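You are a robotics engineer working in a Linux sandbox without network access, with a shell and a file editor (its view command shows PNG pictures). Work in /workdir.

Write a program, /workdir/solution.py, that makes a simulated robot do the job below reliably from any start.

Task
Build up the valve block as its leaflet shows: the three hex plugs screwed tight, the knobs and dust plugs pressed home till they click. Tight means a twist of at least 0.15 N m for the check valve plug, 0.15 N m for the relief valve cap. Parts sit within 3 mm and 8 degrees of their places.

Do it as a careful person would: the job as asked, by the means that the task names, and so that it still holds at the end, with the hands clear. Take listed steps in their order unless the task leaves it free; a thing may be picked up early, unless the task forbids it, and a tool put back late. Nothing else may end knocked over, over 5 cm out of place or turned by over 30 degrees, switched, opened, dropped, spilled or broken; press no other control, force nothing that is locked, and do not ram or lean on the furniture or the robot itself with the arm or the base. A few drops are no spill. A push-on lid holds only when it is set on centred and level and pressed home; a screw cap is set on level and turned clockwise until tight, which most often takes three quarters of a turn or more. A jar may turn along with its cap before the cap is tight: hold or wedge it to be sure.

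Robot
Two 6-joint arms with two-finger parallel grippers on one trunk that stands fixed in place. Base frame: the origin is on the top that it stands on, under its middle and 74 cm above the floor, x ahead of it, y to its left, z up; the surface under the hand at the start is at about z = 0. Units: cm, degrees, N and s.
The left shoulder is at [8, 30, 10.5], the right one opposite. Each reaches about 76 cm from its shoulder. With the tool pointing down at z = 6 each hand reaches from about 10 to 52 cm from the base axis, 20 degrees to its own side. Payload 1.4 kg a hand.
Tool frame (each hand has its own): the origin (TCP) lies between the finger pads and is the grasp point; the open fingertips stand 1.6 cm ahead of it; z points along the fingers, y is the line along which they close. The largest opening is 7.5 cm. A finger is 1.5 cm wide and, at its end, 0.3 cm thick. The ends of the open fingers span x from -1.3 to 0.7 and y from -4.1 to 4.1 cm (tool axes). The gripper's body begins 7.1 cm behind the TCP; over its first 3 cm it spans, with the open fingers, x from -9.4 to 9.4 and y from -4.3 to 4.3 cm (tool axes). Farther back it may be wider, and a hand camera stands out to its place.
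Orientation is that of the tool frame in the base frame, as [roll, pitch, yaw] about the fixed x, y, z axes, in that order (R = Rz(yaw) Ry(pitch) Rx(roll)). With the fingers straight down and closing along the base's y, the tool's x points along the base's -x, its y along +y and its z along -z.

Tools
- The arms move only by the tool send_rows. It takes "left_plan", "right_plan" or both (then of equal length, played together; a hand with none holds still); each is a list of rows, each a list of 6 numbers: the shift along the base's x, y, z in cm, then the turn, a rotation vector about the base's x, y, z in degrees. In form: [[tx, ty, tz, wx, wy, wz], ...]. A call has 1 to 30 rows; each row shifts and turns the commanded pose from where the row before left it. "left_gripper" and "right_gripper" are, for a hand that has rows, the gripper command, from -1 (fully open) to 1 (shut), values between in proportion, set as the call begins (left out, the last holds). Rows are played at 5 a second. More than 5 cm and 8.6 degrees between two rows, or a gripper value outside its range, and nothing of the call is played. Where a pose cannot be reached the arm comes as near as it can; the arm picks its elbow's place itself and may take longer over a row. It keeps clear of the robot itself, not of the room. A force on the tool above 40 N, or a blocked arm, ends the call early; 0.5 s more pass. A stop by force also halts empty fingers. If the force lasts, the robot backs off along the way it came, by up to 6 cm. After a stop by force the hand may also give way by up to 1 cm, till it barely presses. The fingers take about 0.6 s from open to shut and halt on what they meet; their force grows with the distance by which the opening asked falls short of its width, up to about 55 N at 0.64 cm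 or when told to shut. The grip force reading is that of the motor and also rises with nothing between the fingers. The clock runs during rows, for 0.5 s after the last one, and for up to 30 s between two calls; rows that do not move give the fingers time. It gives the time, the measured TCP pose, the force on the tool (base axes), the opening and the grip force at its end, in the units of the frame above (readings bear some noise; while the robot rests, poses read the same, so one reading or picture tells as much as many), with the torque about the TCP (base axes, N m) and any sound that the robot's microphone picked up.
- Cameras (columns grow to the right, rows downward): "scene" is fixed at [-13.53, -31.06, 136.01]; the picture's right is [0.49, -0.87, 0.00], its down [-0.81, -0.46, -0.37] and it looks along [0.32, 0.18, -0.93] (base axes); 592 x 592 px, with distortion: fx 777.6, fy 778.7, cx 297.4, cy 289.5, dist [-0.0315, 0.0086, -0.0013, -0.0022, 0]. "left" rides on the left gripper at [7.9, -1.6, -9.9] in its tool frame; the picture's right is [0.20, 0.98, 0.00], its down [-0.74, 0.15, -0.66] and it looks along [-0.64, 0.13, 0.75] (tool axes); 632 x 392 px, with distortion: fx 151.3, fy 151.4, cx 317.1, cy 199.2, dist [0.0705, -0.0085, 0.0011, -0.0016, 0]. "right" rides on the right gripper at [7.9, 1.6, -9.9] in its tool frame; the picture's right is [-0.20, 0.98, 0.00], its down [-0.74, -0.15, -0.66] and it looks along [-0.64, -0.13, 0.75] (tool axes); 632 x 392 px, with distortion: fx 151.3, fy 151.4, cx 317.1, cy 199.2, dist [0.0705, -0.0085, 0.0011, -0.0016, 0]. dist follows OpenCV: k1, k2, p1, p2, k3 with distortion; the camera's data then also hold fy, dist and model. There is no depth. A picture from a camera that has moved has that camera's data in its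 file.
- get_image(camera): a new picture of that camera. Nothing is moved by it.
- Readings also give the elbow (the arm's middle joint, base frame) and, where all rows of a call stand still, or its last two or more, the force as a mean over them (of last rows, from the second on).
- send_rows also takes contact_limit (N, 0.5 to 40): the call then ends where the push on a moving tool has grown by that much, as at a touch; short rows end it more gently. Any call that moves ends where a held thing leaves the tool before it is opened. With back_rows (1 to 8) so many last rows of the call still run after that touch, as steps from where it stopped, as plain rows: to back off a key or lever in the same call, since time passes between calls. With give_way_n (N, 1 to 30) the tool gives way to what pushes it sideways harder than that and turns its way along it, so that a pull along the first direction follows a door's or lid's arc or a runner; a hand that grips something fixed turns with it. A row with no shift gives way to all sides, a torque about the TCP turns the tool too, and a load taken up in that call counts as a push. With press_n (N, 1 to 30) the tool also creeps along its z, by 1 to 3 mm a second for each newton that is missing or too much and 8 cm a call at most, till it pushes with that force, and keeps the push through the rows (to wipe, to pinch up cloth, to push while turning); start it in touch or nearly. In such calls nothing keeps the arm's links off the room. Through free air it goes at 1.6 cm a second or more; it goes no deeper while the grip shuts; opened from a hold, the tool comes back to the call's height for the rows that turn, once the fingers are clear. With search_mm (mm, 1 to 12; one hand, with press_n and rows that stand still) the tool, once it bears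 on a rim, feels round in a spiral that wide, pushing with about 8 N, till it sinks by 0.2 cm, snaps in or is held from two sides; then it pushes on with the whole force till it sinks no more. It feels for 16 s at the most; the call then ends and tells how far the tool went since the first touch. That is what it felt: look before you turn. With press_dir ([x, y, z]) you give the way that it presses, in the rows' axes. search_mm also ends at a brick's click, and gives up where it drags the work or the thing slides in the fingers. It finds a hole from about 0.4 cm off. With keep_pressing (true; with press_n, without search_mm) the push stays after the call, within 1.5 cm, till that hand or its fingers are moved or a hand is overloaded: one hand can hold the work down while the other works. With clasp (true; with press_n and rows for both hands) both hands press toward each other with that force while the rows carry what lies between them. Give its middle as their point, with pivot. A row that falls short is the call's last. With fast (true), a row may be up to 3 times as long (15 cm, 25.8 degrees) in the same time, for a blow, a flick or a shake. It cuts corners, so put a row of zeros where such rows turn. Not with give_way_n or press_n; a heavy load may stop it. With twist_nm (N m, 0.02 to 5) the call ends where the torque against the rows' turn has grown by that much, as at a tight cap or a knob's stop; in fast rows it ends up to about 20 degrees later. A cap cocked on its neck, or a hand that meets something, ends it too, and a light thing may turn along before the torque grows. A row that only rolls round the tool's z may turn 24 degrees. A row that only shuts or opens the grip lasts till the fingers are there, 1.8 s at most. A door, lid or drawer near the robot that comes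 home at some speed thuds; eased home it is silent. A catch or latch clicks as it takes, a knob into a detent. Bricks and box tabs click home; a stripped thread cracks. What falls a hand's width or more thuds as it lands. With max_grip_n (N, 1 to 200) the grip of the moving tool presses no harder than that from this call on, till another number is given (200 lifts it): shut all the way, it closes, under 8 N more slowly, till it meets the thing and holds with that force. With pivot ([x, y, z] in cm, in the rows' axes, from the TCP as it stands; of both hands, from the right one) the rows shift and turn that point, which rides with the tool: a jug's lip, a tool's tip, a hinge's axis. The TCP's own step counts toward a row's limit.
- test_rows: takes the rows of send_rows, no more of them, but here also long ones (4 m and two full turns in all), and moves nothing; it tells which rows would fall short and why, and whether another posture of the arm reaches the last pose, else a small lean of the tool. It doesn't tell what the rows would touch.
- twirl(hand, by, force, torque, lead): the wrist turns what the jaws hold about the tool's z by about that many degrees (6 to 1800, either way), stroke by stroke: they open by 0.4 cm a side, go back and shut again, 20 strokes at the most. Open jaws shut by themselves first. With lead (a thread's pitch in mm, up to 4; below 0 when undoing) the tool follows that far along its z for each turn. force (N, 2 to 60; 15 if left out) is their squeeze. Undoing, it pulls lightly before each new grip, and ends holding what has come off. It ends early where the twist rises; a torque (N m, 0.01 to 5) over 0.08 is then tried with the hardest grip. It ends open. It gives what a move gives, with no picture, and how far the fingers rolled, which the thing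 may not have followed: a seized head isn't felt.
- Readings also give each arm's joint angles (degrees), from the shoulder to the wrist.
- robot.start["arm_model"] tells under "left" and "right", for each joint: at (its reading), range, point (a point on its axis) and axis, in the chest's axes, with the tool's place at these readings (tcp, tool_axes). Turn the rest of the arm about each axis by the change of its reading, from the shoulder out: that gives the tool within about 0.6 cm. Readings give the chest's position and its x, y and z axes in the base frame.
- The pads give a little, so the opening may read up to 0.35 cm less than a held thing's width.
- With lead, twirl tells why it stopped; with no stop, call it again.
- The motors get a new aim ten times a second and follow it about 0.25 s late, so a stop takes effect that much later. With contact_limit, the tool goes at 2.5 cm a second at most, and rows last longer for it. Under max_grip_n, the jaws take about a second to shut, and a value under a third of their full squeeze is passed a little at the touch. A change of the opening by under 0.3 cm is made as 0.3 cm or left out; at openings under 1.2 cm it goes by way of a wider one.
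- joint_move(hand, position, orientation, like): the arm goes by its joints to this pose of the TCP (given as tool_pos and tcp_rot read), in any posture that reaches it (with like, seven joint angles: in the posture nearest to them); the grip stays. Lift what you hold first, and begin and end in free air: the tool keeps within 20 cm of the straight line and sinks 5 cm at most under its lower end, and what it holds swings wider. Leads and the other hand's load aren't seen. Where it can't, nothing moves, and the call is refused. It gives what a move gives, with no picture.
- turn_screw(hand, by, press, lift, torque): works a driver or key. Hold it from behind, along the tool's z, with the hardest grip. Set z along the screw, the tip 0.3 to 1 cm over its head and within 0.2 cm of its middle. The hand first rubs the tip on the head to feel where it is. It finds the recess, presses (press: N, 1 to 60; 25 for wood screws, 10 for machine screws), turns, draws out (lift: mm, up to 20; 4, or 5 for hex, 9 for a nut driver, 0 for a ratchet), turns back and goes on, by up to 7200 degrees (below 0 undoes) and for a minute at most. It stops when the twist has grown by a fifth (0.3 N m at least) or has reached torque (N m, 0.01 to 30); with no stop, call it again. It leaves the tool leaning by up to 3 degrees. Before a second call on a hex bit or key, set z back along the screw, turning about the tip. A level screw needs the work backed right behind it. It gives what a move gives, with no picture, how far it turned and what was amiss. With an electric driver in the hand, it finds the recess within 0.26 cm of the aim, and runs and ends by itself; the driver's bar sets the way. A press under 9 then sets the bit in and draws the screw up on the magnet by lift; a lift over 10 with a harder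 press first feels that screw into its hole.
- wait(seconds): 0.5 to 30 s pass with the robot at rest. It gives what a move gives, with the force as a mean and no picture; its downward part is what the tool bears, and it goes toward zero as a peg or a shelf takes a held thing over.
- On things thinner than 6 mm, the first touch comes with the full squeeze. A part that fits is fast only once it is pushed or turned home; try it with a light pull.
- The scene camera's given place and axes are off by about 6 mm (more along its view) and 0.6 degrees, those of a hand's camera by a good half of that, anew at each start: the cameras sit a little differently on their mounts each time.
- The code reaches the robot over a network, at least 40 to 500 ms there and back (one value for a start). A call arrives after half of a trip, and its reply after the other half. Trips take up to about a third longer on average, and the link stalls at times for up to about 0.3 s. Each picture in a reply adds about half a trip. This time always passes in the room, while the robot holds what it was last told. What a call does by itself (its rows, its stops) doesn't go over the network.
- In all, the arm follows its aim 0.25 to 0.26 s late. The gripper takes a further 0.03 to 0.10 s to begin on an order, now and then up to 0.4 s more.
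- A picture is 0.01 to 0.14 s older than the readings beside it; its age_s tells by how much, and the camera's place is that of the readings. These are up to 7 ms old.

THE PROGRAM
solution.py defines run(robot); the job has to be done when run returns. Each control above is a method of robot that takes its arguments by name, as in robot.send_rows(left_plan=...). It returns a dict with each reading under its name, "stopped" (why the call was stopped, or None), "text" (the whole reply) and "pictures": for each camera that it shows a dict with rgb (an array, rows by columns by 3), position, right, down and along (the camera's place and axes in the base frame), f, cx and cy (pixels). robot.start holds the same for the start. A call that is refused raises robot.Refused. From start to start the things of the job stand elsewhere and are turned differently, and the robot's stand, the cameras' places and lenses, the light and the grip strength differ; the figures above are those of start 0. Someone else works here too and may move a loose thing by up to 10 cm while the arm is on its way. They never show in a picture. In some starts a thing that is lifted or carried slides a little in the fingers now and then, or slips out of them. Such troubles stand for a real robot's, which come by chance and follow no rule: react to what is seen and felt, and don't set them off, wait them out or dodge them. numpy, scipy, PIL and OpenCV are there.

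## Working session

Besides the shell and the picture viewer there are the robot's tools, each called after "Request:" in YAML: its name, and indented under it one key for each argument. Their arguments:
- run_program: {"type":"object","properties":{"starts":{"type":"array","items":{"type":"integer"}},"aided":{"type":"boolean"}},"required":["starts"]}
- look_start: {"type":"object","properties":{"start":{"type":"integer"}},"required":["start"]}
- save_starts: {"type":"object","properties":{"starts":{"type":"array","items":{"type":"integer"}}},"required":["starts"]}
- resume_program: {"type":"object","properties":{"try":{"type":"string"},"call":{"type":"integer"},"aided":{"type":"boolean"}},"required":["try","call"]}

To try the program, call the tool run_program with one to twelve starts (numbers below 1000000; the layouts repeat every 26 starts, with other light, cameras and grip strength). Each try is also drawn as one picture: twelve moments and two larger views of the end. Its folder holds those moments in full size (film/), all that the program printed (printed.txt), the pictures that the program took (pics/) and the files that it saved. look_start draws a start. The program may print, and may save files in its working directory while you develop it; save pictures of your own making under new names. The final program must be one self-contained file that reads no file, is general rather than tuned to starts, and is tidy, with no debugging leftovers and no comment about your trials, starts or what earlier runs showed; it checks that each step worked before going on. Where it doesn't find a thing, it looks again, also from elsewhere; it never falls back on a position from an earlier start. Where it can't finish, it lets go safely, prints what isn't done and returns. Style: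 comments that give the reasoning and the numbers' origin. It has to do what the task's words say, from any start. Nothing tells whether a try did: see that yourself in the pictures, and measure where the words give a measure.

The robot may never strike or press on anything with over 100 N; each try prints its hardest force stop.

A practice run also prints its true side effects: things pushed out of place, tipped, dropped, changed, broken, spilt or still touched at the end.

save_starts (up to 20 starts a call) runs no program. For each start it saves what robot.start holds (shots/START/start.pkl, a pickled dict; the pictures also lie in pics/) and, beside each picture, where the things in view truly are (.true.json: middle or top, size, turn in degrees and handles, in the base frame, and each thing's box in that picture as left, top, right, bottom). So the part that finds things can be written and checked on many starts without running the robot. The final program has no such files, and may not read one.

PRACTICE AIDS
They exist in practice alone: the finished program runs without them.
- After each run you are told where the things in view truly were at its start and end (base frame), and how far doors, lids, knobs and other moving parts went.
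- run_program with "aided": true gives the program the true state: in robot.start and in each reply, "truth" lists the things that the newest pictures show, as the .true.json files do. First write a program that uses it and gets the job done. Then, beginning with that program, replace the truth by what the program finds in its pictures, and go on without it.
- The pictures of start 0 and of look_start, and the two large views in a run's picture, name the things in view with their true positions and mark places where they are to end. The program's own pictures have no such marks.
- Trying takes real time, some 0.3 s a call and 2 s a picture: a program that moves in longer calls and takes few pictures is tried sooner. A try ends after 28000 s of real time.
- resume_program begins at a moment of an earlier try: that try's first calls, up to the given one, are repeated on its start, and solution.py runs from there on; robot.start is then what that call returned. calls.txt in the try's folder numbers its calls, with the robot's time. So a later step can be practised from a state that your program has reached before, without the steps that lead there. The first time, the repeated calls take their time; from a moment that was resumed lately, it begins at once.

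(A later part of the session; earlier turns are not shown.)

```bash
cd /workdir && cat src/10_base.py src/20_arm.py
```

```text
"""Builds up the valve block in the order of its leaflet.

Units are cm, degrees and N. A pose is a position and a rotation matrix in the base frame.
"""
import copy

import cv2
import numpy as np
from scipy.ndimage import map_coordinates
from scipy.optimize import least_squares, minimize
from scipy.sparse.csgraph import dijkstra
from scipy.spatial.transform import Rotation

UP = np.array([0.0, 0.0, 1.0])
DOWN = np.diag([-1.0, 1.0, -1.0])  # fingers straight down, closing along the base's y


class Trouble(Exception):
    """A step did not work; the caller may look again and try anew."""


def turn(vector):
    """Rotation matrices of rotation vectors in degrees (any leading shape)."""
    vector = np.asarray(vector, float)
    flat = Rotation.from_rotvec(vector.reshape(-1, 3), degrees=True).as_matrix()
    return flat.reshape(vector.shape[:-1] + (3, 3))


def turn_of(matrix):
    """Rotation vectors in degrees of rotation matrices (any leading shape)."""
    flat = Rotation.from_matrix(matrix.reshape(-1, 3, 3)).as_rotvec(degrees=True)
    return flat.reshape(matrix.shape[:-2] + (3,))


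def norm(vector):
    return np.linalg.norm(vector, axis=-1)


def unit(vector):
    return vector / (norm(vector)[..., None] + 1e-12)


def apply(matrix, vector):
    return (matrix @ np.asarray(vector, float)[..., None])[..., 0]


def transposed(matrix):
    return np.swapaxes(matrix, -1, -2)


def circle(count):
    angle = np.arange(count) * 2 * np.pi / count
    return np.c_[np.cos(angle), np.sin(angle), np.zeros(count)]


def sample(image, pixels):
    return map_coordinates(image, [pixels[..., 1], pixels[..., 0]], order=1, mode="nearest")


class View:
    """A picture with its lens and its camera's pose."""

    # The hand lens's polynomial folds back beyond this squared radius, which is just
    # outside the picture's corners.
    FOLD = 6.5

    def __init__(self, picture):
        self.rgb = np.ascontiguousarray(picture["rgb"])
        self.eye = np.array(picture["position"], float)
        axes = np.array([picture["right"], picture["down"], picture["along"]], float).T
        self.axes = Rotation.from_matrix(axes).as_matrix()
        self.focal = np.array([picture["f"], picture.get("fy", picture["f"])], float)
        self.centre = np.array([picture["cx"], picture["cy"]], float)
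        self.lens = np.array(picture.get("dist", np.zeros(5)), float)
        self.size = np.array(self.rgb.shape[1::-1])
        self.cache = {}

    def moved(self, step, pivot):
        """The same picture with the camera shifted by step[:3] and turned by step[3:]."""
        other, spin = copy.copy(self), turn(step[3:])
        other.axes = spin @ self.axes
        other.eye = pivot + spin @ (self.eye - pivot) + step[:3]
        return other

    def _bend(self, x, y):
        k1, k2, p1, p2, k3 = self.lens
        r2 = np.minimum(x * x + y * y, self.FOLD)
        gain = 1 + r2 * (k1 + r2 * (k2 + r2 * k3))
        x, y = np.clip(x, -3, 3), np.clip(y, -3, 3)
        return gain, 2 * p1 * x * y + p2 * (r2 + 2 * x * x), p1 * (r2 + 2 * y * y) + 2 * p2 * x * y

    def pixel(self, points):
        local = (np.asarray(points, float) - self.eye) @ self.axes
        depth = np.maximum(local[..., 2], 0.05)
        x, y = local[..., 0] / depth, local[..., 1] / depth
        gain, dx, dy = self._bend(x, y)
        return np.stack([x * gain + dx, y * gain + dy], -1) * self.focal + self.centre

    def ray(self, pixels):
        bent = (np.asarray(pixels, float) - self.centre) / self.focal
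        x, y = bent[..., 0], bent[..., 1]
        for _ in range(10):
            gain, dx, dy = self._bend(x, y)
            x, y = (bent[..., 0] - dx) / gain, (bent[..., 1] - dy) / gain
        return unit(np.stack([x, y, np.ones_like(x)], -1) @ self.axes.T)

    def ground(self, pixels, height):
        """Where the pixels' rays meet the level plane at that height."""
        ray = self.ray(pixels)
        return self.eye + ray * ((height - self.eye[2]) / np.minimum(ray[..., 2], -1e-3))[..., None]

    def holds(self, points, border=4):
        pixels = self.pixel(points)
        ahead = (np.asarray(points) - self.eye) @ self.axes[:, 2] > 1
        return ahead & ((pixels >= border) & (pixels < self.size - 1 - border)).all(-1)
# ---------------------------------------------------------------------------------------------
# The hand and the arm
# ---------------------------------------------------------------------------------------------

TIP = 1.6  # the fingertips stand this far ahead of the TCP
WIDE = 7.5  # the largest opening
# A finger's shape, measured in pictures of the hand: tool z, back edge x, thickness.
# Its front edge is straight.
FINGER = np.array([
    [1.6, -0.45, 0.21], [0.5, -1.35, 0.39], [-0.5, -2.22, 0.53], [-1.5, -3.09, 0.74],
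    [-3.0, -4.5, 1.34], [-4.3, -6.4, 1.84], [-5.5, -9.4, 2.6], [-7.0, -9.4, 2.8]])
FRONT = 0.66


def finger_at(z):
    """Back edge and thickness of a finger at that tool z."""
    return (np.interp(-z, -FINGER[:, 0], FINGER[:, 1]), np.interp(-z, -FINGER[:, 0], FINGER[:, 2]))


def hand_balls(opening, side):
    """Balls (x, y, z, radius) that fill the hand, in the tool frame.

    The fingertips touch 0.15 cm before they seem to. Away from them the balls are padded, as
    the hand's lean is known less well there.
    """
    balls = []
    for z in (TIP, 1.1, 0.4, -0.3, -1.1, -2.0, -3.0, -4.2, -5.6):
        back, thick = finger_at(z)
        radius = max(thick / 2, 0.15)
        count = int(np.clip((FRONT - back) / (0.5 + radius), 2, 5)) + 1
        for x in np.linspace(FRONT - radius, back + radius, count):
            for sign in (-1, 1):
                balls.append([x, sign * (opening / 2 + radius), z, radius + 0.04 * (TIP - z)])
    balls += [[x, y, -8.0, 1.7] for x in (-0.4, -3.0, -5.8, -8.4) for y in (-3.5, 0, 3.5)]
    balls += [[-4.4, 0, -11.5, 3.5], [-4.4, 0, -15.0, 3.5], [-8.0, 0, -9.8, 2.2]]
    balls += [[7.9, -1.6 * side, -10.5, 2.1], [4.8, -1.1 * side, -11.2, 1.2],
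              [2.0, -0.6 * side, -11.4, 1.2]]  # the camera and its stalk
    return np.array(balls)


class Arm:
    """One arm: its kinematics, and moves that make up for its soft, sticky joints.

    Joint angles here are the true ones: the motors' readings plus offsets found by camera.
    """

    # A link comes to rest this far short of its command (degrees, measured on free moves).
    # Most of that is friction, which the motor's reading shows; the backlash it does not show.
    PLAY = np.array([0.45, 0.85, 0.97, 0.68, 0.73, 0.62])
    BACKLASH = np.array([0.14, 0.01, 0.04, 0.04, 0.1, 0.06])
    LEVER = 15.0  # cm that weigh as much as a radian in the inverse kinematics

    def __init__(self, robot, hand):
        self.robot, self.hand = robot, hand
        self.side = 1 if hand == "left" else -1
        model = robot.start["arm_model"][hand]
        self.used = [i for i, (low, high) in enumerate(model["range"]) if high > low]
        chest = np.array(robot.start["chest position"])
        self.rest = np.array(model["at"])[self.used]
        self.limits = np.array(model["range"])[self.used]
        self.points = np.array(model["point"])[self.used] + chest
        self.spindles = unit(np.array(model["axis"])[self.used])
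        self.crosses = np.array([np.cross(np.eye(3), axis) for axis in self.spindles])
        self.rest_point = np.array(model["tcp"]) + chest
        self.rest_axes = Rotation.from_matrix(np.array(model["tool_axes"]).T).as_matrix()
        self.base = self.points[0] * [1, 1, 0]
        self.offsets = np.zeros(6)
        self.shift = np.zeros(3)  # of the whole arm, in the base frame
        self.mount = np.zeros(6)  # the camera's shift and turn off its nominal mount
        self.motors = self.rest.copy()
        self.load = None  # the part in the fingers, posed in the tool frame
        self.read(robot.start)
        self.command, self.sure = self.motors.copy(), True  # the commanded pose, as joint angles
        self.leads = np.array([self.PLAY, -self.PLAY])  # for rising and for falling angles
        self.lens = View(robot.start["pictures"][hand])
        self.given_axes = self.read_axes.T @ self.lens.axes
        # The mount as the robot's description gives it.
        self.nominal_eye = np.array([7.9, -1.62 * self.side, -9.91])

    # -- kinematics

    def chain(self, joints):
        """The TCP's pose and each joint's point and axis, for any stack of joint angles."""
        angle = np.radians(np.asarray(joints, float) - self.rest)[..., None, None]
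        spin = np.broadcast_to(np.eye(3), angle.shape[:-3] + (3, 3))
        shift = np.broadcast_to(self.shift, angle.shape[:-3] + (3,))
        points, axes = [], []
        for i, (point, cross) in enumerate(zip(self.points, self.crosses)):
            points.append(spin @ point + shift)
            axes.append(spin @ self.spindles[i])
            part = angle[..., i, :, :]
            spin = spin @ (np.eye(3) + np.sin(part) * cross + (1 - np.cos(part)) * (cross @ cross))
            shift = points[-1] - spin @ point
        return (spin @ self.rest_point + shift, spin @ self.rest_axes,
                np.stack(points, -2), np.stack(axes, -2))

    def pose(self, joints=None):
        return self.chain(self.joints if joints is None else joints)[:2]

    @property
    def joints(self):
        return self.motors + self.offsets

    def solve(self, point, axes, seed=None, margin=2.5, rounds=14):
        """Joint angles for poses (any stack), and whether each pose is reached.

        The margin to the joints' ends leaves room for the play that commands add.
        """
        point, axes = np.asarray(point, float), np.asarray(axes, float)
        shape = np.broadcast_shapes(point.shape[:-1], axes.shape[:-2])
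        low, high = self.limits.T + self.offsets + np.array([[margin], [-margin]])
        if seed is None:
            seed = self._seed(np.broadcast_to(point, shape + (3,)), axes)
        joints = np.broadcast_to(seed, shape + (6,)).copy()
        for count in range(rounds + 1):
            now, now_axes, points, spindles = self.chain(joints)
            twist = np.radians(turn_of(axes @ transposed(now_axes))) * self.LEVER
            error = np.concatenate([point - now, twist], -1)
            if count == rounds or norm(error).max() < 0.002:
                break
            rows = np.concatenate([np.cross(spindles, now[..., None, :] - points),
                                   spindles * self.LEVER], -1)
            step = np.degrees(np.linalg.solve(rows @ transposed(rows) + 0.2 * np.eye(6),
                                              rows @ error[..., None])[..., 0])
            step *= np.minimum(1, 30 / (np.abs(step).max(-1, keepdims=True) + 1e-9))
            joints = np.clip(joints + step, low, high)
        return joints, norm(error) < 0.03

    def _seed(self, point, axes):
        """The rest posture, swung toward the wrist's place and rolled to the wanted heading."""
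        wrist = point + apply(axes, self.rest_axes.T @ (self.points[4] * [0, 0, 1]
                              + self.points[5] * [1, 1, 0] - self.rest_point)) - self.base
        swing = np.degrees(np.arctan2(wrist[..., 1], wrist[..., 0]))
        change = axes @ self.rest_axes.T
        heading = np.degrees(np.arctan2(change[..., 1, 0] - change[..., 0, 1],
                                        change[..., 0, 0] + change[..., 1, 1]))
        seed = np.broadcast_to(self.rest, swing.shape + (6,)).copy()
        seed[..., 0] += swing * np.sign(self.spindles[0, 2])
        seed[..., 5] += ((heading - swing + 180) % 360 - 180) * np.sign(self.spindles[5, 2])
        return seed

    def balls(self, joints, opening, load=None):
        """Centres and radii of balls that fill the hand, its load, the wrist and the forearm."""
        point, axes, points, _ = self.chain(joints)
        local = hand_balls(opening, self.side)
        if load is not None:
            local = np.vstack([local, load.balls()])
        centres = point[..., None, :] + local[:, :3] @ transposed(axes)
        elbow, wrist = points[..., 2, :], points[..., 3, :]
        links = np.stack([points[..., 4, :], wrist, (2 * wrist + elbow) / 3,
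                          (wrist + 2 * elbow) / 3], -2)
        return np.concatenate([centres, links], -2), np.r_[local[:, 3], 4.5, 5.5, 4.0, 4.0]

    @property
    def home(self):
        """The posture in which the arm is folded over its own foot, out of the other's way."""
        return np.array([-18.0 * self.side - 12, -25, 100, 84, 90, 0])

    def bulk(self, joints=None):
        """A few big balls round the whole arm, for the other arm to avoid."""
        point, axes, points, _ = self.chain(self.joints if joints is None else joints)
        hand = point + np.array([[-1, 0, -2], [-5, 0, -7], [-4.4, 0, -14], [7, 0, -10.5]]) @ axes.T
        share = np.linspace(0, 1, 6)[:, None]
        links = [points[i] + share * (points[i + 1] - points[i]) for i in (1, 2)]
        foot = self.base + [[0, 0, 1], [0, 0, 5]]
        return np.vstack([hand, foot] + links), np.r_[5.5, 6.5, 5, 3, np.full(14, 5.0)]

    # -- readings and pictures

    def read(self, reply):
        self.reply = reply
        self.width = reply[self.hand + "_width"]
        self.read_axes = Rotation.from_euler("xyz", reply[self.hand + "_tcp_rot"],
                                             degrees=True).as_matrix()
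        # The TCP's reading has finer digits than the joints' readings.
        seed = np.array(reply[self.hand + "_joint angles"])[self.used]
        self.raw = self.solve(reply[self.hand + "_tool_pos"] + self.shift, self.read_axes, seed,
                              margin=-20, rounds=3)[0]
        self.motors = np.clip(self.motors, self.raw - self.BACKLASH, self.raw + self.BACKLASH)

    def camera(self, joints, mount=None):
        """The hand camera's pose at these joint angles."""
        mount = self.mount if mount is None else mount
        point, axes = self.pose(joints)
        eye = self.nominal_eye + self.given_axes @ mount[:3]
        return point + axes @ eye, axes @ self.given_axes @ turn(mount[3:])

    def view_from(self, joints):
        """A view without a picture, to work out what the camera would see from there."""
        view = copy.copy(self.lens)
        view.eye, view.axes = self.camera(joints)
        return view

    def in_tool(self, view, mount=None):
        """The same picture with the camera posed in the tool frame."""
        mount = self.mount if mount is None else mount
        local = copy.copy(view)
        local.eye = self.nominal_eye + self.given_axes @ mount[:3]
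        local.axes = self.given_axes @ turn(mount[3:])
        return local

    def picture(self):
        view = View(self.robot.get_image(camera=self.hand)["pictures"][self.hand])
        # The wrist creeps on after a move; the picture's own axes tell how far.
        _, axes, _, spindles = self.chain(self.raw)
        creep = turn_of(view.axes @ (axes @ self.given_axes).T)
        self.raw[3:] += np.linalg.lstsq(spindles[3:].T, creep, rcond=0.05)[0]
        self.motors = np.clip(self.motors, self.raw - self.BACKLASH, self.raw + self.BACKLASH)
        view.arm, view.motors, view.opening = self, self.motors.copy(), self.width
        view.eye, view.axes = self.camera(self.joints)
        return view

    # -- moves

    def send(self, rows, opening=None, **options):
        if opening is not None:
            options[self.hand + "_gripper"] = float(np.clip(1 - 2 * opening / WIDE, -1, 1))
        options[self.hand + "_plan"] = [[round(float(v), 4) for v in row] for row in rows]
        self.read(self.robot.send_rows(**options))
        return self.reply

    def hold(self, rows=3, opening=None, **options):
        return self.send(np.zeros((rows, 6)), opening, **options)

    def lose_command(self):
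        """After a stop or a call that moves by itself, the command is only roughly known."""
        self.command, self.sure = self.motors.copy(), False

    def rows_through(self, commands):
        """Rows that lead from the commanded pose through these commanded joint angles."""
        points, axes = self.pose(np.vstack([self.command, commands]))
        return np.c_[np.diff(points, axis=0), turn_of(axes[1:] @ transposed(axes[:-1]))]

    def follow(self, path, speed=20.0, rest=2, opening=None, free=True, **options):
        """Goes through these joint angles at up to that speed (cm/s).

        Each joint is commanded past its goal by its lead, the way it is going. A free move,
        which touches nothing, shows what the leads are in that posture.
        """
        path, commands = np.vstack([self.joints, path]), []
        for start, goal in zip(path, path[1:]):
            way = goal - start
            heading = np.sign(way) * (np.abs(way) > 0.04)
            lead = np.choose(heading.astype(int), [self.leads.mean(0), *self.leads], mode="wrap")
            points, axes = self.pose(start + np.linspace(0, 1, 9)[:, None] * way)
            shift = norm(np.diff(points, axis=0)).max()
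            swing = norm(turn_of(axes[1:] @ transposed(axes[:-1]))).max()
            count = int(np.ceil(8 * max(shift / min(speed / 5, 3.6), swing / 6.0, 0.1)))
            commands += [start + way * (i + 1) / count - self.offsets + lead for i in range(count)]
        commands = np.clip(commands, *(self.limits.T + np.array([[0.3], [-0.3]])))
        rows = []
        for step in self.rows_through(commands):  # a call's limits: 5 cm and 8.6 degrees a row
            pieces = int(max(norm(step[:3]) / 4.9, norm(step[3:]) / 8.5)) + 1
            rows += [step / pieces] * pieces
        rows += [np.zeros(6)] * rest
        for first in range(0, len(rows), 30):
            reply = self.send(rows[first:first + 30], opening, **options)
            if reply["stopped"] or "out of reach" in reply["text"]:
                self.lose_command()
                return False
        self.command = commands[-1]
        if free and rest >= 3:
            self.learn(heading, lead, heading * (self.joints - start) > 0.03)
        return True

    def learn(self, heading, lead, moved):
        """Takes how far the joints trail now as their leads; one that stuck needs more."""
        if not self.sure:
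            self.command, self.sure = self.motors + lead, True
            return
        trail = np.clip(self.command - self.motors, -self.PLAY - 1, self.PLAY + 1)
        self.command = self.motors + trail
        for leads, sign in zip(self.leads, (1, -1)):
            leads += (heading == sign) * np.where(moved, 0.7 * (trail - leads), 0.12 * sign)
        # The dead band cannot be much narrower or wider than it usually is.
        excess = self.leads[0] - self.leads[1]
        excess -= np.clip(excess, 1.2 * self.PLAY, 3.2 * self.PLAY)
        self.leads += excess * [-1 * (heading < 0), 1 * (heading > 0)]

    def line(self, point, axes, seed=None):
        """Joint angles along the straight way to a pose, or None where it leaves the reach."""
        seed = self.joints if seed is None else seed
        start, start_axes = self.pose(seed)
        swing = turn_of(axes @ start_axes.T)
        count = int(max(norm(point - start) / 1.5, norm(swing) / 10)) + 1
        share = np.arange(1, count + 1)[:, None] / count
        path, reached = self.solve(start + share * (point - start),
                                   turn(share * swing) @ start_axes, seed, margin=0.8)
        return path if reached.all() else None

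    def slide(self, point, axes, **options):
        path = self.line(point, axes)
        if path is None:
            raise Trouble("the pose is out of reach")
        return self.follow(path, **options)

    def miss(self, point, axes, spot):
        """How far a spot of the tool is from where that pose puts it, and the angle left."""
        now, now_axes = self.pose()
        return point + axes @ spot - now - now_axes @ spot, norm(turn_of(axes @ now_axes.T))

    def sink(self, depth, speed=3.0, rest=3, **options):
        point, axes = self.pose()
        return self.slide(point - depth * UP, axes, speed=speed, rest=rest, **options)

    def settle(self, point, axes, within=0.07, spot=(0, 0, TIP), height=0.25):
        """Brings a spot of the tool onto the vertical through where that pose puts it.

        The last tenths of a millimetre are made with the wrist alone, whose lever is short.
        """
        spot = np.asarray(spot, float)
        for _ in range(6):
            off, angle = self.miss(point, axes, spot)
            if norm(off[:2]) > 0.35 or abs(off[2]) > height or angle > 2:
                moved = self.slide(point, axes, speed=5.0, rest=3)
            elif norm(off[:2]) > within:
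                now, now_axes, points, spindles = self.chain(self.joints)
                ease = np.array([0.25, 0.05, 0.05, 1.0, 1.0, 0.3])
                pull = np.cross(spindles, now + now_axes @ spot - points)[:, :2].T * ease
                step = np.degrees(ease * (np.linalg.pinv(pull) @ off[:2]))
                moved = self.follow([self.joints + step], rest=3)
            else:
                return True
            if not moved:
                break
        return False

    def can_reach(self, path):
        """Asks the robot, which knows best where it would meet its own body."""
        path = np.vstack([self.joints, path]) - self.offsets
        steps = [np.linspace(start, goal, 4)[1:] for start, goal in zip(path, path[1:])]
        rows = self.rows_through(np.vstack(steps)[-30:]).round(3).tolist()
        return "fall short" not in self.robot.test_rows(**{self.hand + "_plan": rows})["text"]
```

```bash
cd /workdir && cat src/30_block.py src/40_parts.py
```

```text
# ---------------------------------------------------------------------------------------------
# The block, and the calibration of the hands against it
# ---------------------------------------------------------------------------------------------

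# The block's frame: origin in the middle of its top, y along its length toward the red port.
# All sizes were measured in the hand cameras' pictures.
TOP = 6.5
BLOCK_HALF = np.array([5.19, 11.79])
CHECK_BORES = [np.array([-2.4, y, 0.0]) for y in (6.6, -6.6)]
RELIEF_BORE = np.array([-2.4, 0.0, 0.0])
SPOOL_BORES = [np.array([2.7, y, 0.0]) for y in (3.3, -3.3)]
PORTS = {"red": np.array([2.7, 9.5, 0.0]), "blue": np.array([2.7, -9.5, 0.0])}
SEAT = 0.52  # depth of the O-ring seats round the three valve bores


def channel(view, name):
    """The picture as one number a pixel, which is high on what the name says."""
    if name not in view.cache:
        red, green, blue = np.moveaxis(view.rgb.astype(np.float32), -1, 0)
        light = (red + green + blue) / 3
        view.cache.update(light=light, dark=-light, red=red - green, blue=blue - red,
                          metal=light - 1.5 * (red - blue), finger=-light - 0.5 * (red - blue),
                          wood=red + green - 1.5 * blue)
    return view.cache[name]


class Outline:
    """Points on a thing's edges, with each edge's direction, its outside and its channel."""

    def __init__(self):
        self.points, self.along, self.outward = (np.zeros((0, 3)) for _ in range(3))
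        self.channels = np.zeros(0, str)

    def add(self, points, along, outward, name):
        self.points = np.vstack([self.points, points])
        self.along = np.vstack([self.along, np.broadcast_to(along, points.shape)])
        self.outward = np.vstack([self.outward, np.broadcast_to(outward, points.shape)])
        self.channels = np.r_[self.channels, [name] * len(points)]

    def posed(self, origin, axes):
        other = copy.copy(self)
        other.points = origin + self.points @ axes.T
        other.along, other.outward = self.along @ axes.T, self.outward @ axes.T
        return other

    def search(self, view, reach):
        """For each point the edge within reach (px) across it: its pixel, normal and contrast."""
        pixels = view.pixel(self.points)
        along = view.pixel(self.points + 0.02 * self.along) - pixels
        normal = unit(np.c_[along[:, 1], -along[:, 0]])
        outward = view.pixel(self.points + 0.05 * self.outward) - pixels
        normal *= np.sign((outward * normal).sum(1))[:, None]
        steps = np.arange(-reach - 1, reach + 1.01, 0.25)
        track = pixels[:, None] + normal[:, None] * steps[:, None]
        profile = np.zeros(track.shape[:2])
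        for name in set(self.channels):
            profile[self.channels == name] = sample(channel(view, name),
                                                    track[self.channels == name])
        fall, steps = profile[:, :-6] - profile[:, 6:], steps[3:-3]
        contrast = fall / (sample(channel(view, "light"), track)[:, 3:-3] + 15)
        best = (contrast * np.exp(-0.5 * (steps / reach) ** 2)).argmax(1)
        each = np.arange(len(best))
        for _ in range(4):  # climb to the slope's own peak
            best = np.clip(best, 1, len(steps) - 2)
            best = best + np.sign(fall[each, best + 1] - fall[each, best - 1]).astype(int) * (
                np.maximum(fall[each, best + 1], fall[each, best - 1]) > fall[each, best])
        best = np.clip(best, 1, len(steps) - 2)
        before, peak, after = (fall[each, best + i] for i in (-1, 0, 1))
        fine = np.clip(0.5 * (before - after) / np.minimum(before - 2 * peak + after, -1e-6), -1, 1)
        return pixels + normal * (steps[best] + 0.25 * fine)[:, None], normal, contrast[each, best]


def block_outline():
    outline, ring = Outline(), circle(24)
    tangent = np.cross(UP, ring)
    for name, port in PORTS.items():
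        outline.add(port + 1.55 * ring, tangent, ring, name)
        outline.add(port + 1.03 * ring, tangent, -ring, name)
    for bore in SPOOL_BORES:
        outline.add(bore - 0.1 * UP + 0.83 * ring, tangent, ring, "dark")
    for bore, radius in zip(CHECK_BORES + [RELIEF_BORE], (1.05, 1.05, 1.25)):
        outline.add(bore - SEAT * UP + radius * ring, tangent, ring, "dark")
    for across, count in ((0, 40), (1, 20)):
        normal, along = np.eye(3)[across], np.eye(3)[1 - across]
        run = np.linspace(-1, 1, count)[:, None] * (BLOCK_HALF[1 - across] - 0.5) * along
        for sign in (-1, 1):
            outline.add(run + sign * BLOCK_HALF[across] * normal, along, sign * normal, "metal")
    outline.points[:, 2] -= 0.1 + 0.013 * outline.points[:, 0]  # where the edges' middles show
    return outline


def finger_outline(opening):
    """The fingers' edges as the hand's own camera sees them, in the tool frame."""
    def front_edge(z, sign):
        return np.c_[FRONT + 0.028 * (TIP - z), sign * (opening / 2 + finger_at(z)[1]), z]

    def back_edge(z, sign):
        flare = np.interp(-z, [-0.5, 1.0, 2.5], [-0.035, 0.02, 0.11])
        return np.c_[finger_at(z)[0], sign * (opening / 2 + flare), z]

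    outline = Outline()
    for sign in (-1, 1):
        z = np.linspace(1.3, -4.2, 24)
        outline.add(front_edge(z, sign), (front_edge(z + 0.02, sign) - front_edge(z, sign)) * 50,
                    [0, sign, 0], "finger")
        outline.add(np.tile([0.61, sign * (opening / 2 + 0.1), 1.57], (3, 1)), [0, 1, 0], UP,
                    "finger")
        if opening > 4.5:  # only then does the camera look at both inner faces
            z = np.linspace(1.3, -2.4, 14)
            outline.add(back_edge(z, sign), (back_edge(z + 0.02, sign) - back_edge(z, sign)) * 50,
                        [0, -sign, 0], "finger")
    return outline


def fill_hull(mask, pixels):
    hull = cv2.convexHull(np.clip(pixels, -2000, 2000).astype(np.float32))
    cv2.fillConvexPoly(mask, np.round(hull * 16).astype(np.int32), 1, shift=4)


def hand_mask(arm, opening, grow=2):
    """The pixels of a hand camera that its own hand covers."""
    local = arm.in_tool(arm.lens)
    mask = np.zeros(local.rgb.shape[:2], np.uint8)
    for sign in (-1, 1):
        levels = [[[x, sign * (opening / 2 + y), z] for x in (FRONT + 0.028 * (TIP - z), back)
                   for y in (0, thick)] for z, back, thick in FINGER]
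        for upper, lower in zip(levels, levels[1:]):
            fill_hull(mask, local.pixel(upper + lower))
    fill_hull(mask, local.pixel([[x, y, z] for x in (1.0, -9.4) for y in (-6.2, 6.2)
                                 for z in (-5.4, -9.0, -13.0)]))
    return cv2.dilate(mask, np.ones((2 * grow + 1,) * 2, np.uint8)) if grow else mask


def lookup(mask, pixels):
    """A mask's values at pixels; pixels outside take the nearest border's."""
    index = np.clip(np.round(pixels).astype(int), 0, np.array(mask.shape[1::-1]) - 1)
    return mask[index[..., 1], index[..., 0]]


class Block:
    """The block's pose, and the fit of a camera's pose to its edges."""

    OUTLINE = block_outline()

    def __init__(self, x, y, heading):
        self.place(x, y, heading)

    def place(self, x, y, heading):
        self.origin, self.heading = np.array([x, y, TOP]), heading
        self.axes = turn([0, 0, heading])
        self.outline = self.OUTLINE.posed(self.origin, self.axes)

    def point(self, local):
        return self.origin + np.asarray(local) @ self.axes.T

    def local(self, point):
        return (np.asarray(point) - self.origin) @ self.axes

    def in_sight(self, view, hidden=None):
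        """Which outline points the view can show; a seat's rim hides the near side of a bore."""
        points = self.outline.points
        seen = view.holds(points)
        if hidden is not None:
            seen &= lookup(hidden, view.pixel(points)) == 0
        toward = (view.eye - points) / np.maximum(view.eye[2] - points[:, 2:], 0.1)
        slant = (toward * self.outline.outward).sum(1)
        return seen & ~((points[:, 2] < TOP - 0.4) & (slant > 0.8))

    def fit(self, view, hidden=None, reaches=(4, 2.5, 1.5), spread=(0.15, 0.4)):
        """Moves the camera till the outline lies on the picture's edges.

        spread is how far (cm, degrees) its pose may be off. Gives the moved view, the number
        of points that agree to 0.7 px, and their share of those in sight.
        """
        start, step = view, np.zeros(6)
        scale = np.repeat(spread, 3)
        for reach in reaches:
            seen = self.in_sight(view, hidden)
            found, normal, contrast = self.outline.search(view, reach)
            use = seen & (contrast > 0.08)
            if use.sum() < 30:
                return start, 0, 0.0
            points, found, normal = self.outline.points[use], found[use], normal[use]

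            def misfit(trial):
                off = ((start.moved(trial, start.eye).pixel(points) - found) * normal).sum(1)
                soft = reach / 5
                return np.r_[np.sign(off) * soft * np.sqrt(np.log1p((off / soft) ** 2)),
                             0.5 * trial / scale]

            step = least_squares(misfit, step, x_scale=scale, max_nfev=12).x
            view = start.moved(step, start.eye)
        agree = int((np.abs(((view.pixel(points) - found) * normal).sum(1)) < 0.7).sum())
        return view, agree, agree / seen.sum()


def blobs(mask, least):
    count, _, stats, centres = cv2.connectedComponentsWithStats(mask.astype(np.uint8))
    return [centres[i] for i in range(1, count) if stats[i, cv2.CC_STAT_AREA] >= least]


def spot_block(view, hidden=None):
    """The block as this view's camera pose puts it, or None.

    Each red and blue spot about as far apart as the ports is tried against the whole outline.
    """
    light = channel(view, "light") + 15
    spots = {}
    for name, level in (("red", 0.5), ("blue", 0.25)):
        mask = cv2.morphologyEx((channel(view, name) / light > level).astype(np.uint8),
                                cv2.MORPH_CLOSE, np.ones((3, 3), np.uint8))
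        places = [view.ground(centre, TOP) for centre in blobs(mask, 12)]
        spots[name] = [place for place in places if 5 < place[0] < 45]
    best, most = None, 0
    for red in spots["red"]:
        for blue in spots["blue"]:
            if abs(norm(red - blue) - norm(PORTS["red"] - PORTS["blue"])) > 3.5:
                continue
            heading = np.degrees(np.arctan2(blue[0] - red[0], red[1] - blue[1]))
            middle = (red + blue) / 2 - turn([0, 0, heading]) @ [PORTS["red"][0], 0, 0]
            block = Block(*middle[:2], heading)
            fitted, agree, share = block.fit(view, hidden, (7, 5, 3, 2, 1.5), (1.0, 2.0))
            if share > 0.5 and agree > max(most, 130):
                best, most = (block, fitted), agree
    return best


def fit_mount(arm, views):
    """Finds how the camera sits on its mount from the fingers' edges in its pictures.

    The mounts scatter by about 0.25 cm across the view, 0.5 cm along it and 0.25 degrees.
    """
    scale = np.array([0.25, 0.25, 0.55, 0.25, 0.25, 0.25])
    outlines = [finger_outline(view.opening) for view in views]

    def contrast(mount):
        total = 0.0
        for view, outline in zip(views, outlines):
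            local = arm.in_tool(view, mount)
            pixels = local.pixel(outline.points)
            out = 2.0 * unit(local.pixel(outline.points + 0.05 * outline.outward) - pixels)
            inner, outer = (-sample(channel(view, "finger"), pixels + s * out) for s in (-1, 1))
            total += np.clip((outer - inner) / (outer + inner + 10), -0.25, 0.25).sum()
        return total

    mount = max(([x, y, z, 0, 0, 0] for x in np.arange(-0.75, 0.8, 0.25)
                 for y in np.arange(-0.75, 0.8, 0.25) for z in np.arange(-1.2, 1.3, 0.4)),
                key=lambda trial: contrast(np.array(trial, float)))
    mount = np.array(mount, float)
    for reach in (5, 3, 2, 1.5):
        edges = [outline.search(arm.in_tool(view, mount), reach)
                 for view, outline in zip(views, outlines)]

        def misfit(trial):
            off = [((arm.in_tool(view, trial).pixel(outline.points) - found) * normal).sum(1)
                   [strength > 0.15] for view, outline, (found, normal, strength)
                   in zip(views, outlines, edges)]
            return np.concatenate(off + [0.5 * trial / scale])

        mount = least_squares(misfit, mount, x_scale=scale, loss="cauchy", f_scale=reach / 4).x
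    arm.mount = mount


def calibrate(arms, block, sightings):
    """Fits the arms' errors and the block's pose to all fitted views of the block.

    A sighting is (arm, motor angles, camera position and axes in the block's frame). An arm's
    errors are its joints' offsets and the TCP's shift in the rest posture. What is left after
    this fit is about 0.06 cm and 0.16 degrees.
    """
    # Their usual sizes: degrees at the wrist, but only millimetres at the TCP.
    usual = np.array([0.25, 0.35, 0.5, 2.5, 1.3, 4.0, 0.2, 0.2, 0.2])
    stacks = []
    for arm in arms:
        own = [sighting[1:] for sighting in sightings if sighting[0] is arm]
        stacks.append([np.array(column) for column in zip(*own)])

    def adopt(trial):
        for arm, errors in zip(arms, trial[3:].reshape(-1, 9)):
            arm.offsets, arm.shift = errors[:6], np.zeros(3)
            arm.shift = arm.rest_point + errors[6:] - arm.pose(arm.rest + arm.offsets)[0]

    def misfit(trial):
        adopt(trial)
        origin, axes = np.r_[trial[:2], TOP], turn([0, 0, trial[2]])
        parts = [(trial[3:].reshape(-1, 9) / usual).ravel()]
        for arm, stack in zip(arms, stacks):
            if stack:
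                motors, eyes, looks = stack
                eye, look = arm.camera(motors + arm.offsets)
                far = np.maximum(norm(eyes) / 18, 1)[:, None] ** 2
                parts.append(((origin + eyes @ axes.T - eye) / (0.08 * far)).ravel())
                parts.append((turn_of(axes @ looks @ transposed(look)) / (0.22 * far)).ravel())
        return np.concatenate(parts)

    guess = np.concatenate([block.origin[:2], [block.heading]] + [
        np.r_[arm.offsets, arm.pose(arm.rest + arm.offsets)[0] - arm.rest_point] for arm in arms])
    found = least_squares(misfit, guess, loss="soft_l1", f_scale=2.0).x
    block.place(*found[:3])
    adopt(found)
# ---------------------------------------------------------------------------------------------
# The parts, and how they show in a picture
# ---------------------------------------------------------------------------------------------


def arc(radius, centre, low, high, steps=9):
    """Rings (height, radius) of a ball's zone between two latitudes."""
    angle = np.radians(np.linspace(low, high, steps))
    return list(zip(centre + radius * np.sin(angle), radius * np.cos(angle)))


def tube(radius, length):
    return dict(pieces=[[(0, radius), (length, radius)]], rests=(0, 90), reversible=True,
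                hold=length - 0.35,
                hole=[(0, radius - 0.2), (length, radius - 0.2)])


def torus(radius):
    outer = [(z, radius - 0.3 + r) for z, r in arc(0.3, 0.3, -90, 90, 5)]
    return dict(pieces=[outer], hole=[(z, 2 * radius - 0.6 - r) for z, r in outer], rests=(0,),
                hold=0.3, reversible=True)


def hex_plug(thread, flange, head):
    return dict(pieces=[[(0, thread), (1.15, thread)], [(1.15, flange), (1.35, flange)],
                        [(1.35, head), (2.7, head)]], rests=(0, 109, 180), hold=2.15)


class Kind:
    """A kind of part. All are round: convex pieces, each given by rings (height, radius).

    Heights count from the part's lower end as it is built in; rests are the tilts of its
    axis at which it can lie on a level surface; hold is the height at which the pads take it.
    """

    def __init__(self, name, colour, count, pieces, rests, hold, hole=(), reversible=False,
                 faint=0.5):
        self.name, self.colour, self.count = name, colour, count
        self.pieces = [np.array(piece, float) for piece in pieces]
        self.rings = np.vstack(self.pieces)
        self.hole = np.array(hole, float)
        self.length, self.radius = self.rings.max(0)
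        self.rests, self.reversible, self.faint = rests, reversible, faint
        self.hold = hold
        self.width = 2 * max(np.interp(hold, *piece.T, left=0, right=0) for piece in self.pieces)

    def depth(self, axis):
        """How far the part reaches below its middle when its axis points that way."""
        rise = np.asarray(axis)[..., 2:]
        return ((self.length / 2 - self.rings[:, 0]) * rise
                + self.rings[:, 1] * np.sqrt(np.maximum(1 - rise ** 2, 0))).max(-1)

    def resting_axes(self):
        axes = []
        for tilt in np.radians(self.rests):
            count = 1 if np.sin(tilt) < 0.01 else 18
            around = circle(count)[:9 if self.reversible else None]
            axes += list(np.sin(tilt) * around + np.cos(tilt) * UP)
        return axes


BALL = Kind("steel ball", "steel", 2, [arc(0.95, 0.95, -90, 90)], (0,), 1.0, faint=0.25)
POPPET = Kind("relief poppet", "yellow", 1, [[(0, 0.38), (0.6, 1.15), (1.8, 1.15)]],
              (0, 50, 90, 180), 1.5)
CHECK_SPRING = Kind("check spring", "yellow", 2, **tube(0.9, 2.0))
RELIEF_SPRING = Kind("relief spring", "red", 1, **tube(1.1, 2.7))
CHECK_RING = Kind("check valve o-ring", "black", 2, **torus(1.65))
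RELIEF_RING = Kind("relief valve o-ring", "green", 1, **torus(1.85))
CHECK_PLUG = Kind("check valve plug", "steel", 2, **hex_plug(0.95, 1.8, 1.45), faint=0.4)
RELIEF_CAP = Kind("relief valve cap", "yellow", 1, **hex_plug(1.15, 2.0, 1.65))
RETURN_SPRING = Kind("return spring", "blue", 2, **tube(0.7, 2.2))
SPOOL = Kind("valve spool", "steel", 2, [[(0, 0.78), (6.5, 0.78)], [(6.5, 0.38), (7.7, 0.38)]],
             (0, 90), 5.9, faint=0.22)
KNOB = Kind("spool knob", "black", 2, [
    [(0, 0.68), (0.6, 1.2), (1.3, 1.4), (1.9, 1.33), (2.35, 1.0), (2.5, 0.55)]], (0, 52, 180), 1.4)
DUST_PLUGS = {
    colour: Kind(f"{colour} dust plug", colour, 1, [
        [(0, 0.72), (0.85, 0.72)], [(0.85, 1.2), (1.0, 1.2)], [(1.0, 0.84), (2.3, 0.84)]],
        (0, 60, 105, 180), 1.8)
    for colour in PORTS}
KINDS = [BALL, POPPET, CHECK_SPRING, RELIEF_SPRING, CHECK_RING, RELIEF_RING, CHECK_PLUG, RELIEF_CAP,
         RETURN_SPRING, SPOOL, KNOB, *DUST_PLUGS.values()]


def across(axis):
    """Two unit vectors square to an axis and to each other."""
    first = unit(np.cross(axis, [1.0, 0, 0] if abs(axis[0]) < 0.8 else [0, 1.0, 0]))
    return np.array([first, np.cross(axis, first)])


class Part:
    """A part by its middle and its axis, in the base frame or, while held, in the tool frame."""

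    ROUND = circle(20)[:, :2]

    def __init__(self, kind, centre, axis=UP, match=0.0):
        self.kind, self.match = kind, match
        self.centre, self.axis = np.array(centre, float), unit(np.array(axis, float))

    def at(self, height):
        """The point of its axis at that height above its lower end."""
        return self.centre + (np.asarray(height)[..., None] - self.kind.length / 2) * self.axis

    def points(self, rings):
        return self.at(rings[:, 0])[:, None] + rings[:, 1, None, None] * (self.ROUND @ across(self.axis))

    def posed(self, origin, axes):
        return Part(self.kind, origin + axes @ self.centre, axes @ self.axis, self.match)

    def seen_from(self, origin, axes):
        return self.posed(-axes.T @ origin, axes.T)

    def rods(self):
        return [(self.at((piece[0, 0] + piece[-1, 0]) / 2), self.axis, piece[:, 1].max(),
                 (piece[-1, 0] - piece[0, 0]) / 2) for piece in self.kind.pieces]

    def balls(self):
        radius = min(self.kind.radius, self.kind.length / 2)
        heights = np.linspace(radius, self.kind.length - radius, 2 + int(self.kind.length / 2))
        return np.c_[self.at(heights), np.full(len(heights), radius)]


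def ramp(value, low, high):
    return np.clip((value - low) / (high - low), 0, 1)


def log_colours(view):
    """Red over green, green over blue, and brightness, as logarithms."""
    if "logs" not in view.cache:
        red, green, blue = cv2.split(np.log(cv2.GaussianBlur(view.rgb.astype(np.float32), (0, 0), 0.6) + 6))
        view.cache["logs"] = cv2.merge([red - green, green - blue, green])
    return view.cache["logs"]


def surroundings(image):
    """The median over some 50 pixels of an image with values from 0 to 5.6."""
    coarse = cv2.resize(image * 45, None, fx=0.25, fy=0.25, interpolation=cv2.INTER_AREA)
    median = cv2.medianBlur(np.clip(coarse + 0.5, 0, 255).astype(np.uint8), 13)
    return cv2.resize(median.astype(np.float32), image.shape[::-1]) / 45


def colour_map(view, colour):
    """How surely each pixel has that colour, from 0 to 1.

    Hues count from the bench's brown in the same camera, which takes out the colour cast.
    Against that brown, wood is 0.1 yellower and anything grey has 0.45 less of both ratios.
    """
    if "maps" not in view.cache:
        warm, sunny, light = cv2.split(log_colours(view) - np.float32([*view.arm.tint, 0]))
        maps = dict(red=ramp(warm, 0.2, 0.5), blue=ramp(-sunny, 0.4, 0.7),
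                    yellow=ramp(sunny - 0.8 * warm, 0.25, 0.55) * ramp(warm, -0.35, -0.2),
                    green=np.minimum(ramp(-warm, 0.1, 0.35), ramp(sunny, -0.05, 0.1)))
        # The fringe of a blue or green part passes through grey.
        plain = 1 - cv2.dilate(np.maximum(maps["blue"], maps["green"]), np.ones((7, 7), np.uint8))
        pale = -warm - sunny
        sheen = np.clip(surroundings(pale + 2) - 2, -0.05, 0.14)
        grey = ramp(pale - 0.8 * sheen, 0.06, 0.28) * plain
        lighter = light - surroundings(light)
        dark = ramp(-lighter, 0.3, 0.8) * plain * ramp(pale, -0.3, -0.05)
        maps.update(black=np.maximum(grey * (1 - ramp(lighter, 0.1, 0.5)), dark),
                    steel=grey * ramp(lighter, -0.8, -0.4), lighter=lighter,
                    pale=ramp(pale, 0.08, 0.25), wood=ramp(sunny, -0.02, 0.12))
        view.cache["maps"] = maps
    return view.cache["maps"][colour]


class Patch:
    """A small, straight-on, undistorted cut of a view round a point, to hold silhouettes against."""

    def __init__(self, view, centre, half, step):
        self.view, self.centre, self.step = view, centre, step
        self.range = norm(centre - view.eye)
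        self.ray = (centre - view.eye) / self.range
        self.plane = across(self.ray)
        self.half = int(half / step)
        grid = np.arange(-self.half, self.half + 1) * step
        self.points = centre + grid[None, :, None] * self.plane[0] + grid[:, None, None] * self.plane[1]
        self.pixels = view.pixel(self.points).astype(np.float32)
        self.evidence = {}
        self.known = view.holds(self.points, 1).astype(np.float32)

    def cut(self, image):
        return cv2.remap(image, self.pixels, None, cv2.INTER_LINEAR, borderMode=cv2.BORDER_REPLICATE)

    def hide(self, mask):
        self.known *= 1 - self.cut(mask.astype(np.float32))

    def project(self, points):
        way = points - self.view.eye
        return (way @ self.plane.T) * (self.range / self.step / (way @ self.ray))[..., None] + self.half

    def silhouette(self, part):
        def drawn(rings, mask):
            corners = self.project(part.points(rings)).reshape(-1, 2) * 16
            hull = cv2.convexHull(np.round(corners).astype(np.int32))
            return cv2.fillConvexPoly(mask, hull, 255, cv2.LINE_AA, 4)

        blank = np.zeros(self.known.shape, np.uint8)
        mask = blank.copy()
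        for piece in part.kind.pieces:
            drawn(piece, mask)
        if len(part.kind.hole):
            mask = cv2.subtract(mask, np.minimum.reduce(
                [drawn(ring[None], blank.copy()) for ring in part.kind.hole]))
        # OpenCV's smooth edge lies about a pixel too far out.
        return cv2.erode(mask, cv2.getStructuringElement(cv2.MORPH_CROSS, (3, 3))) / np.float32(255)
```

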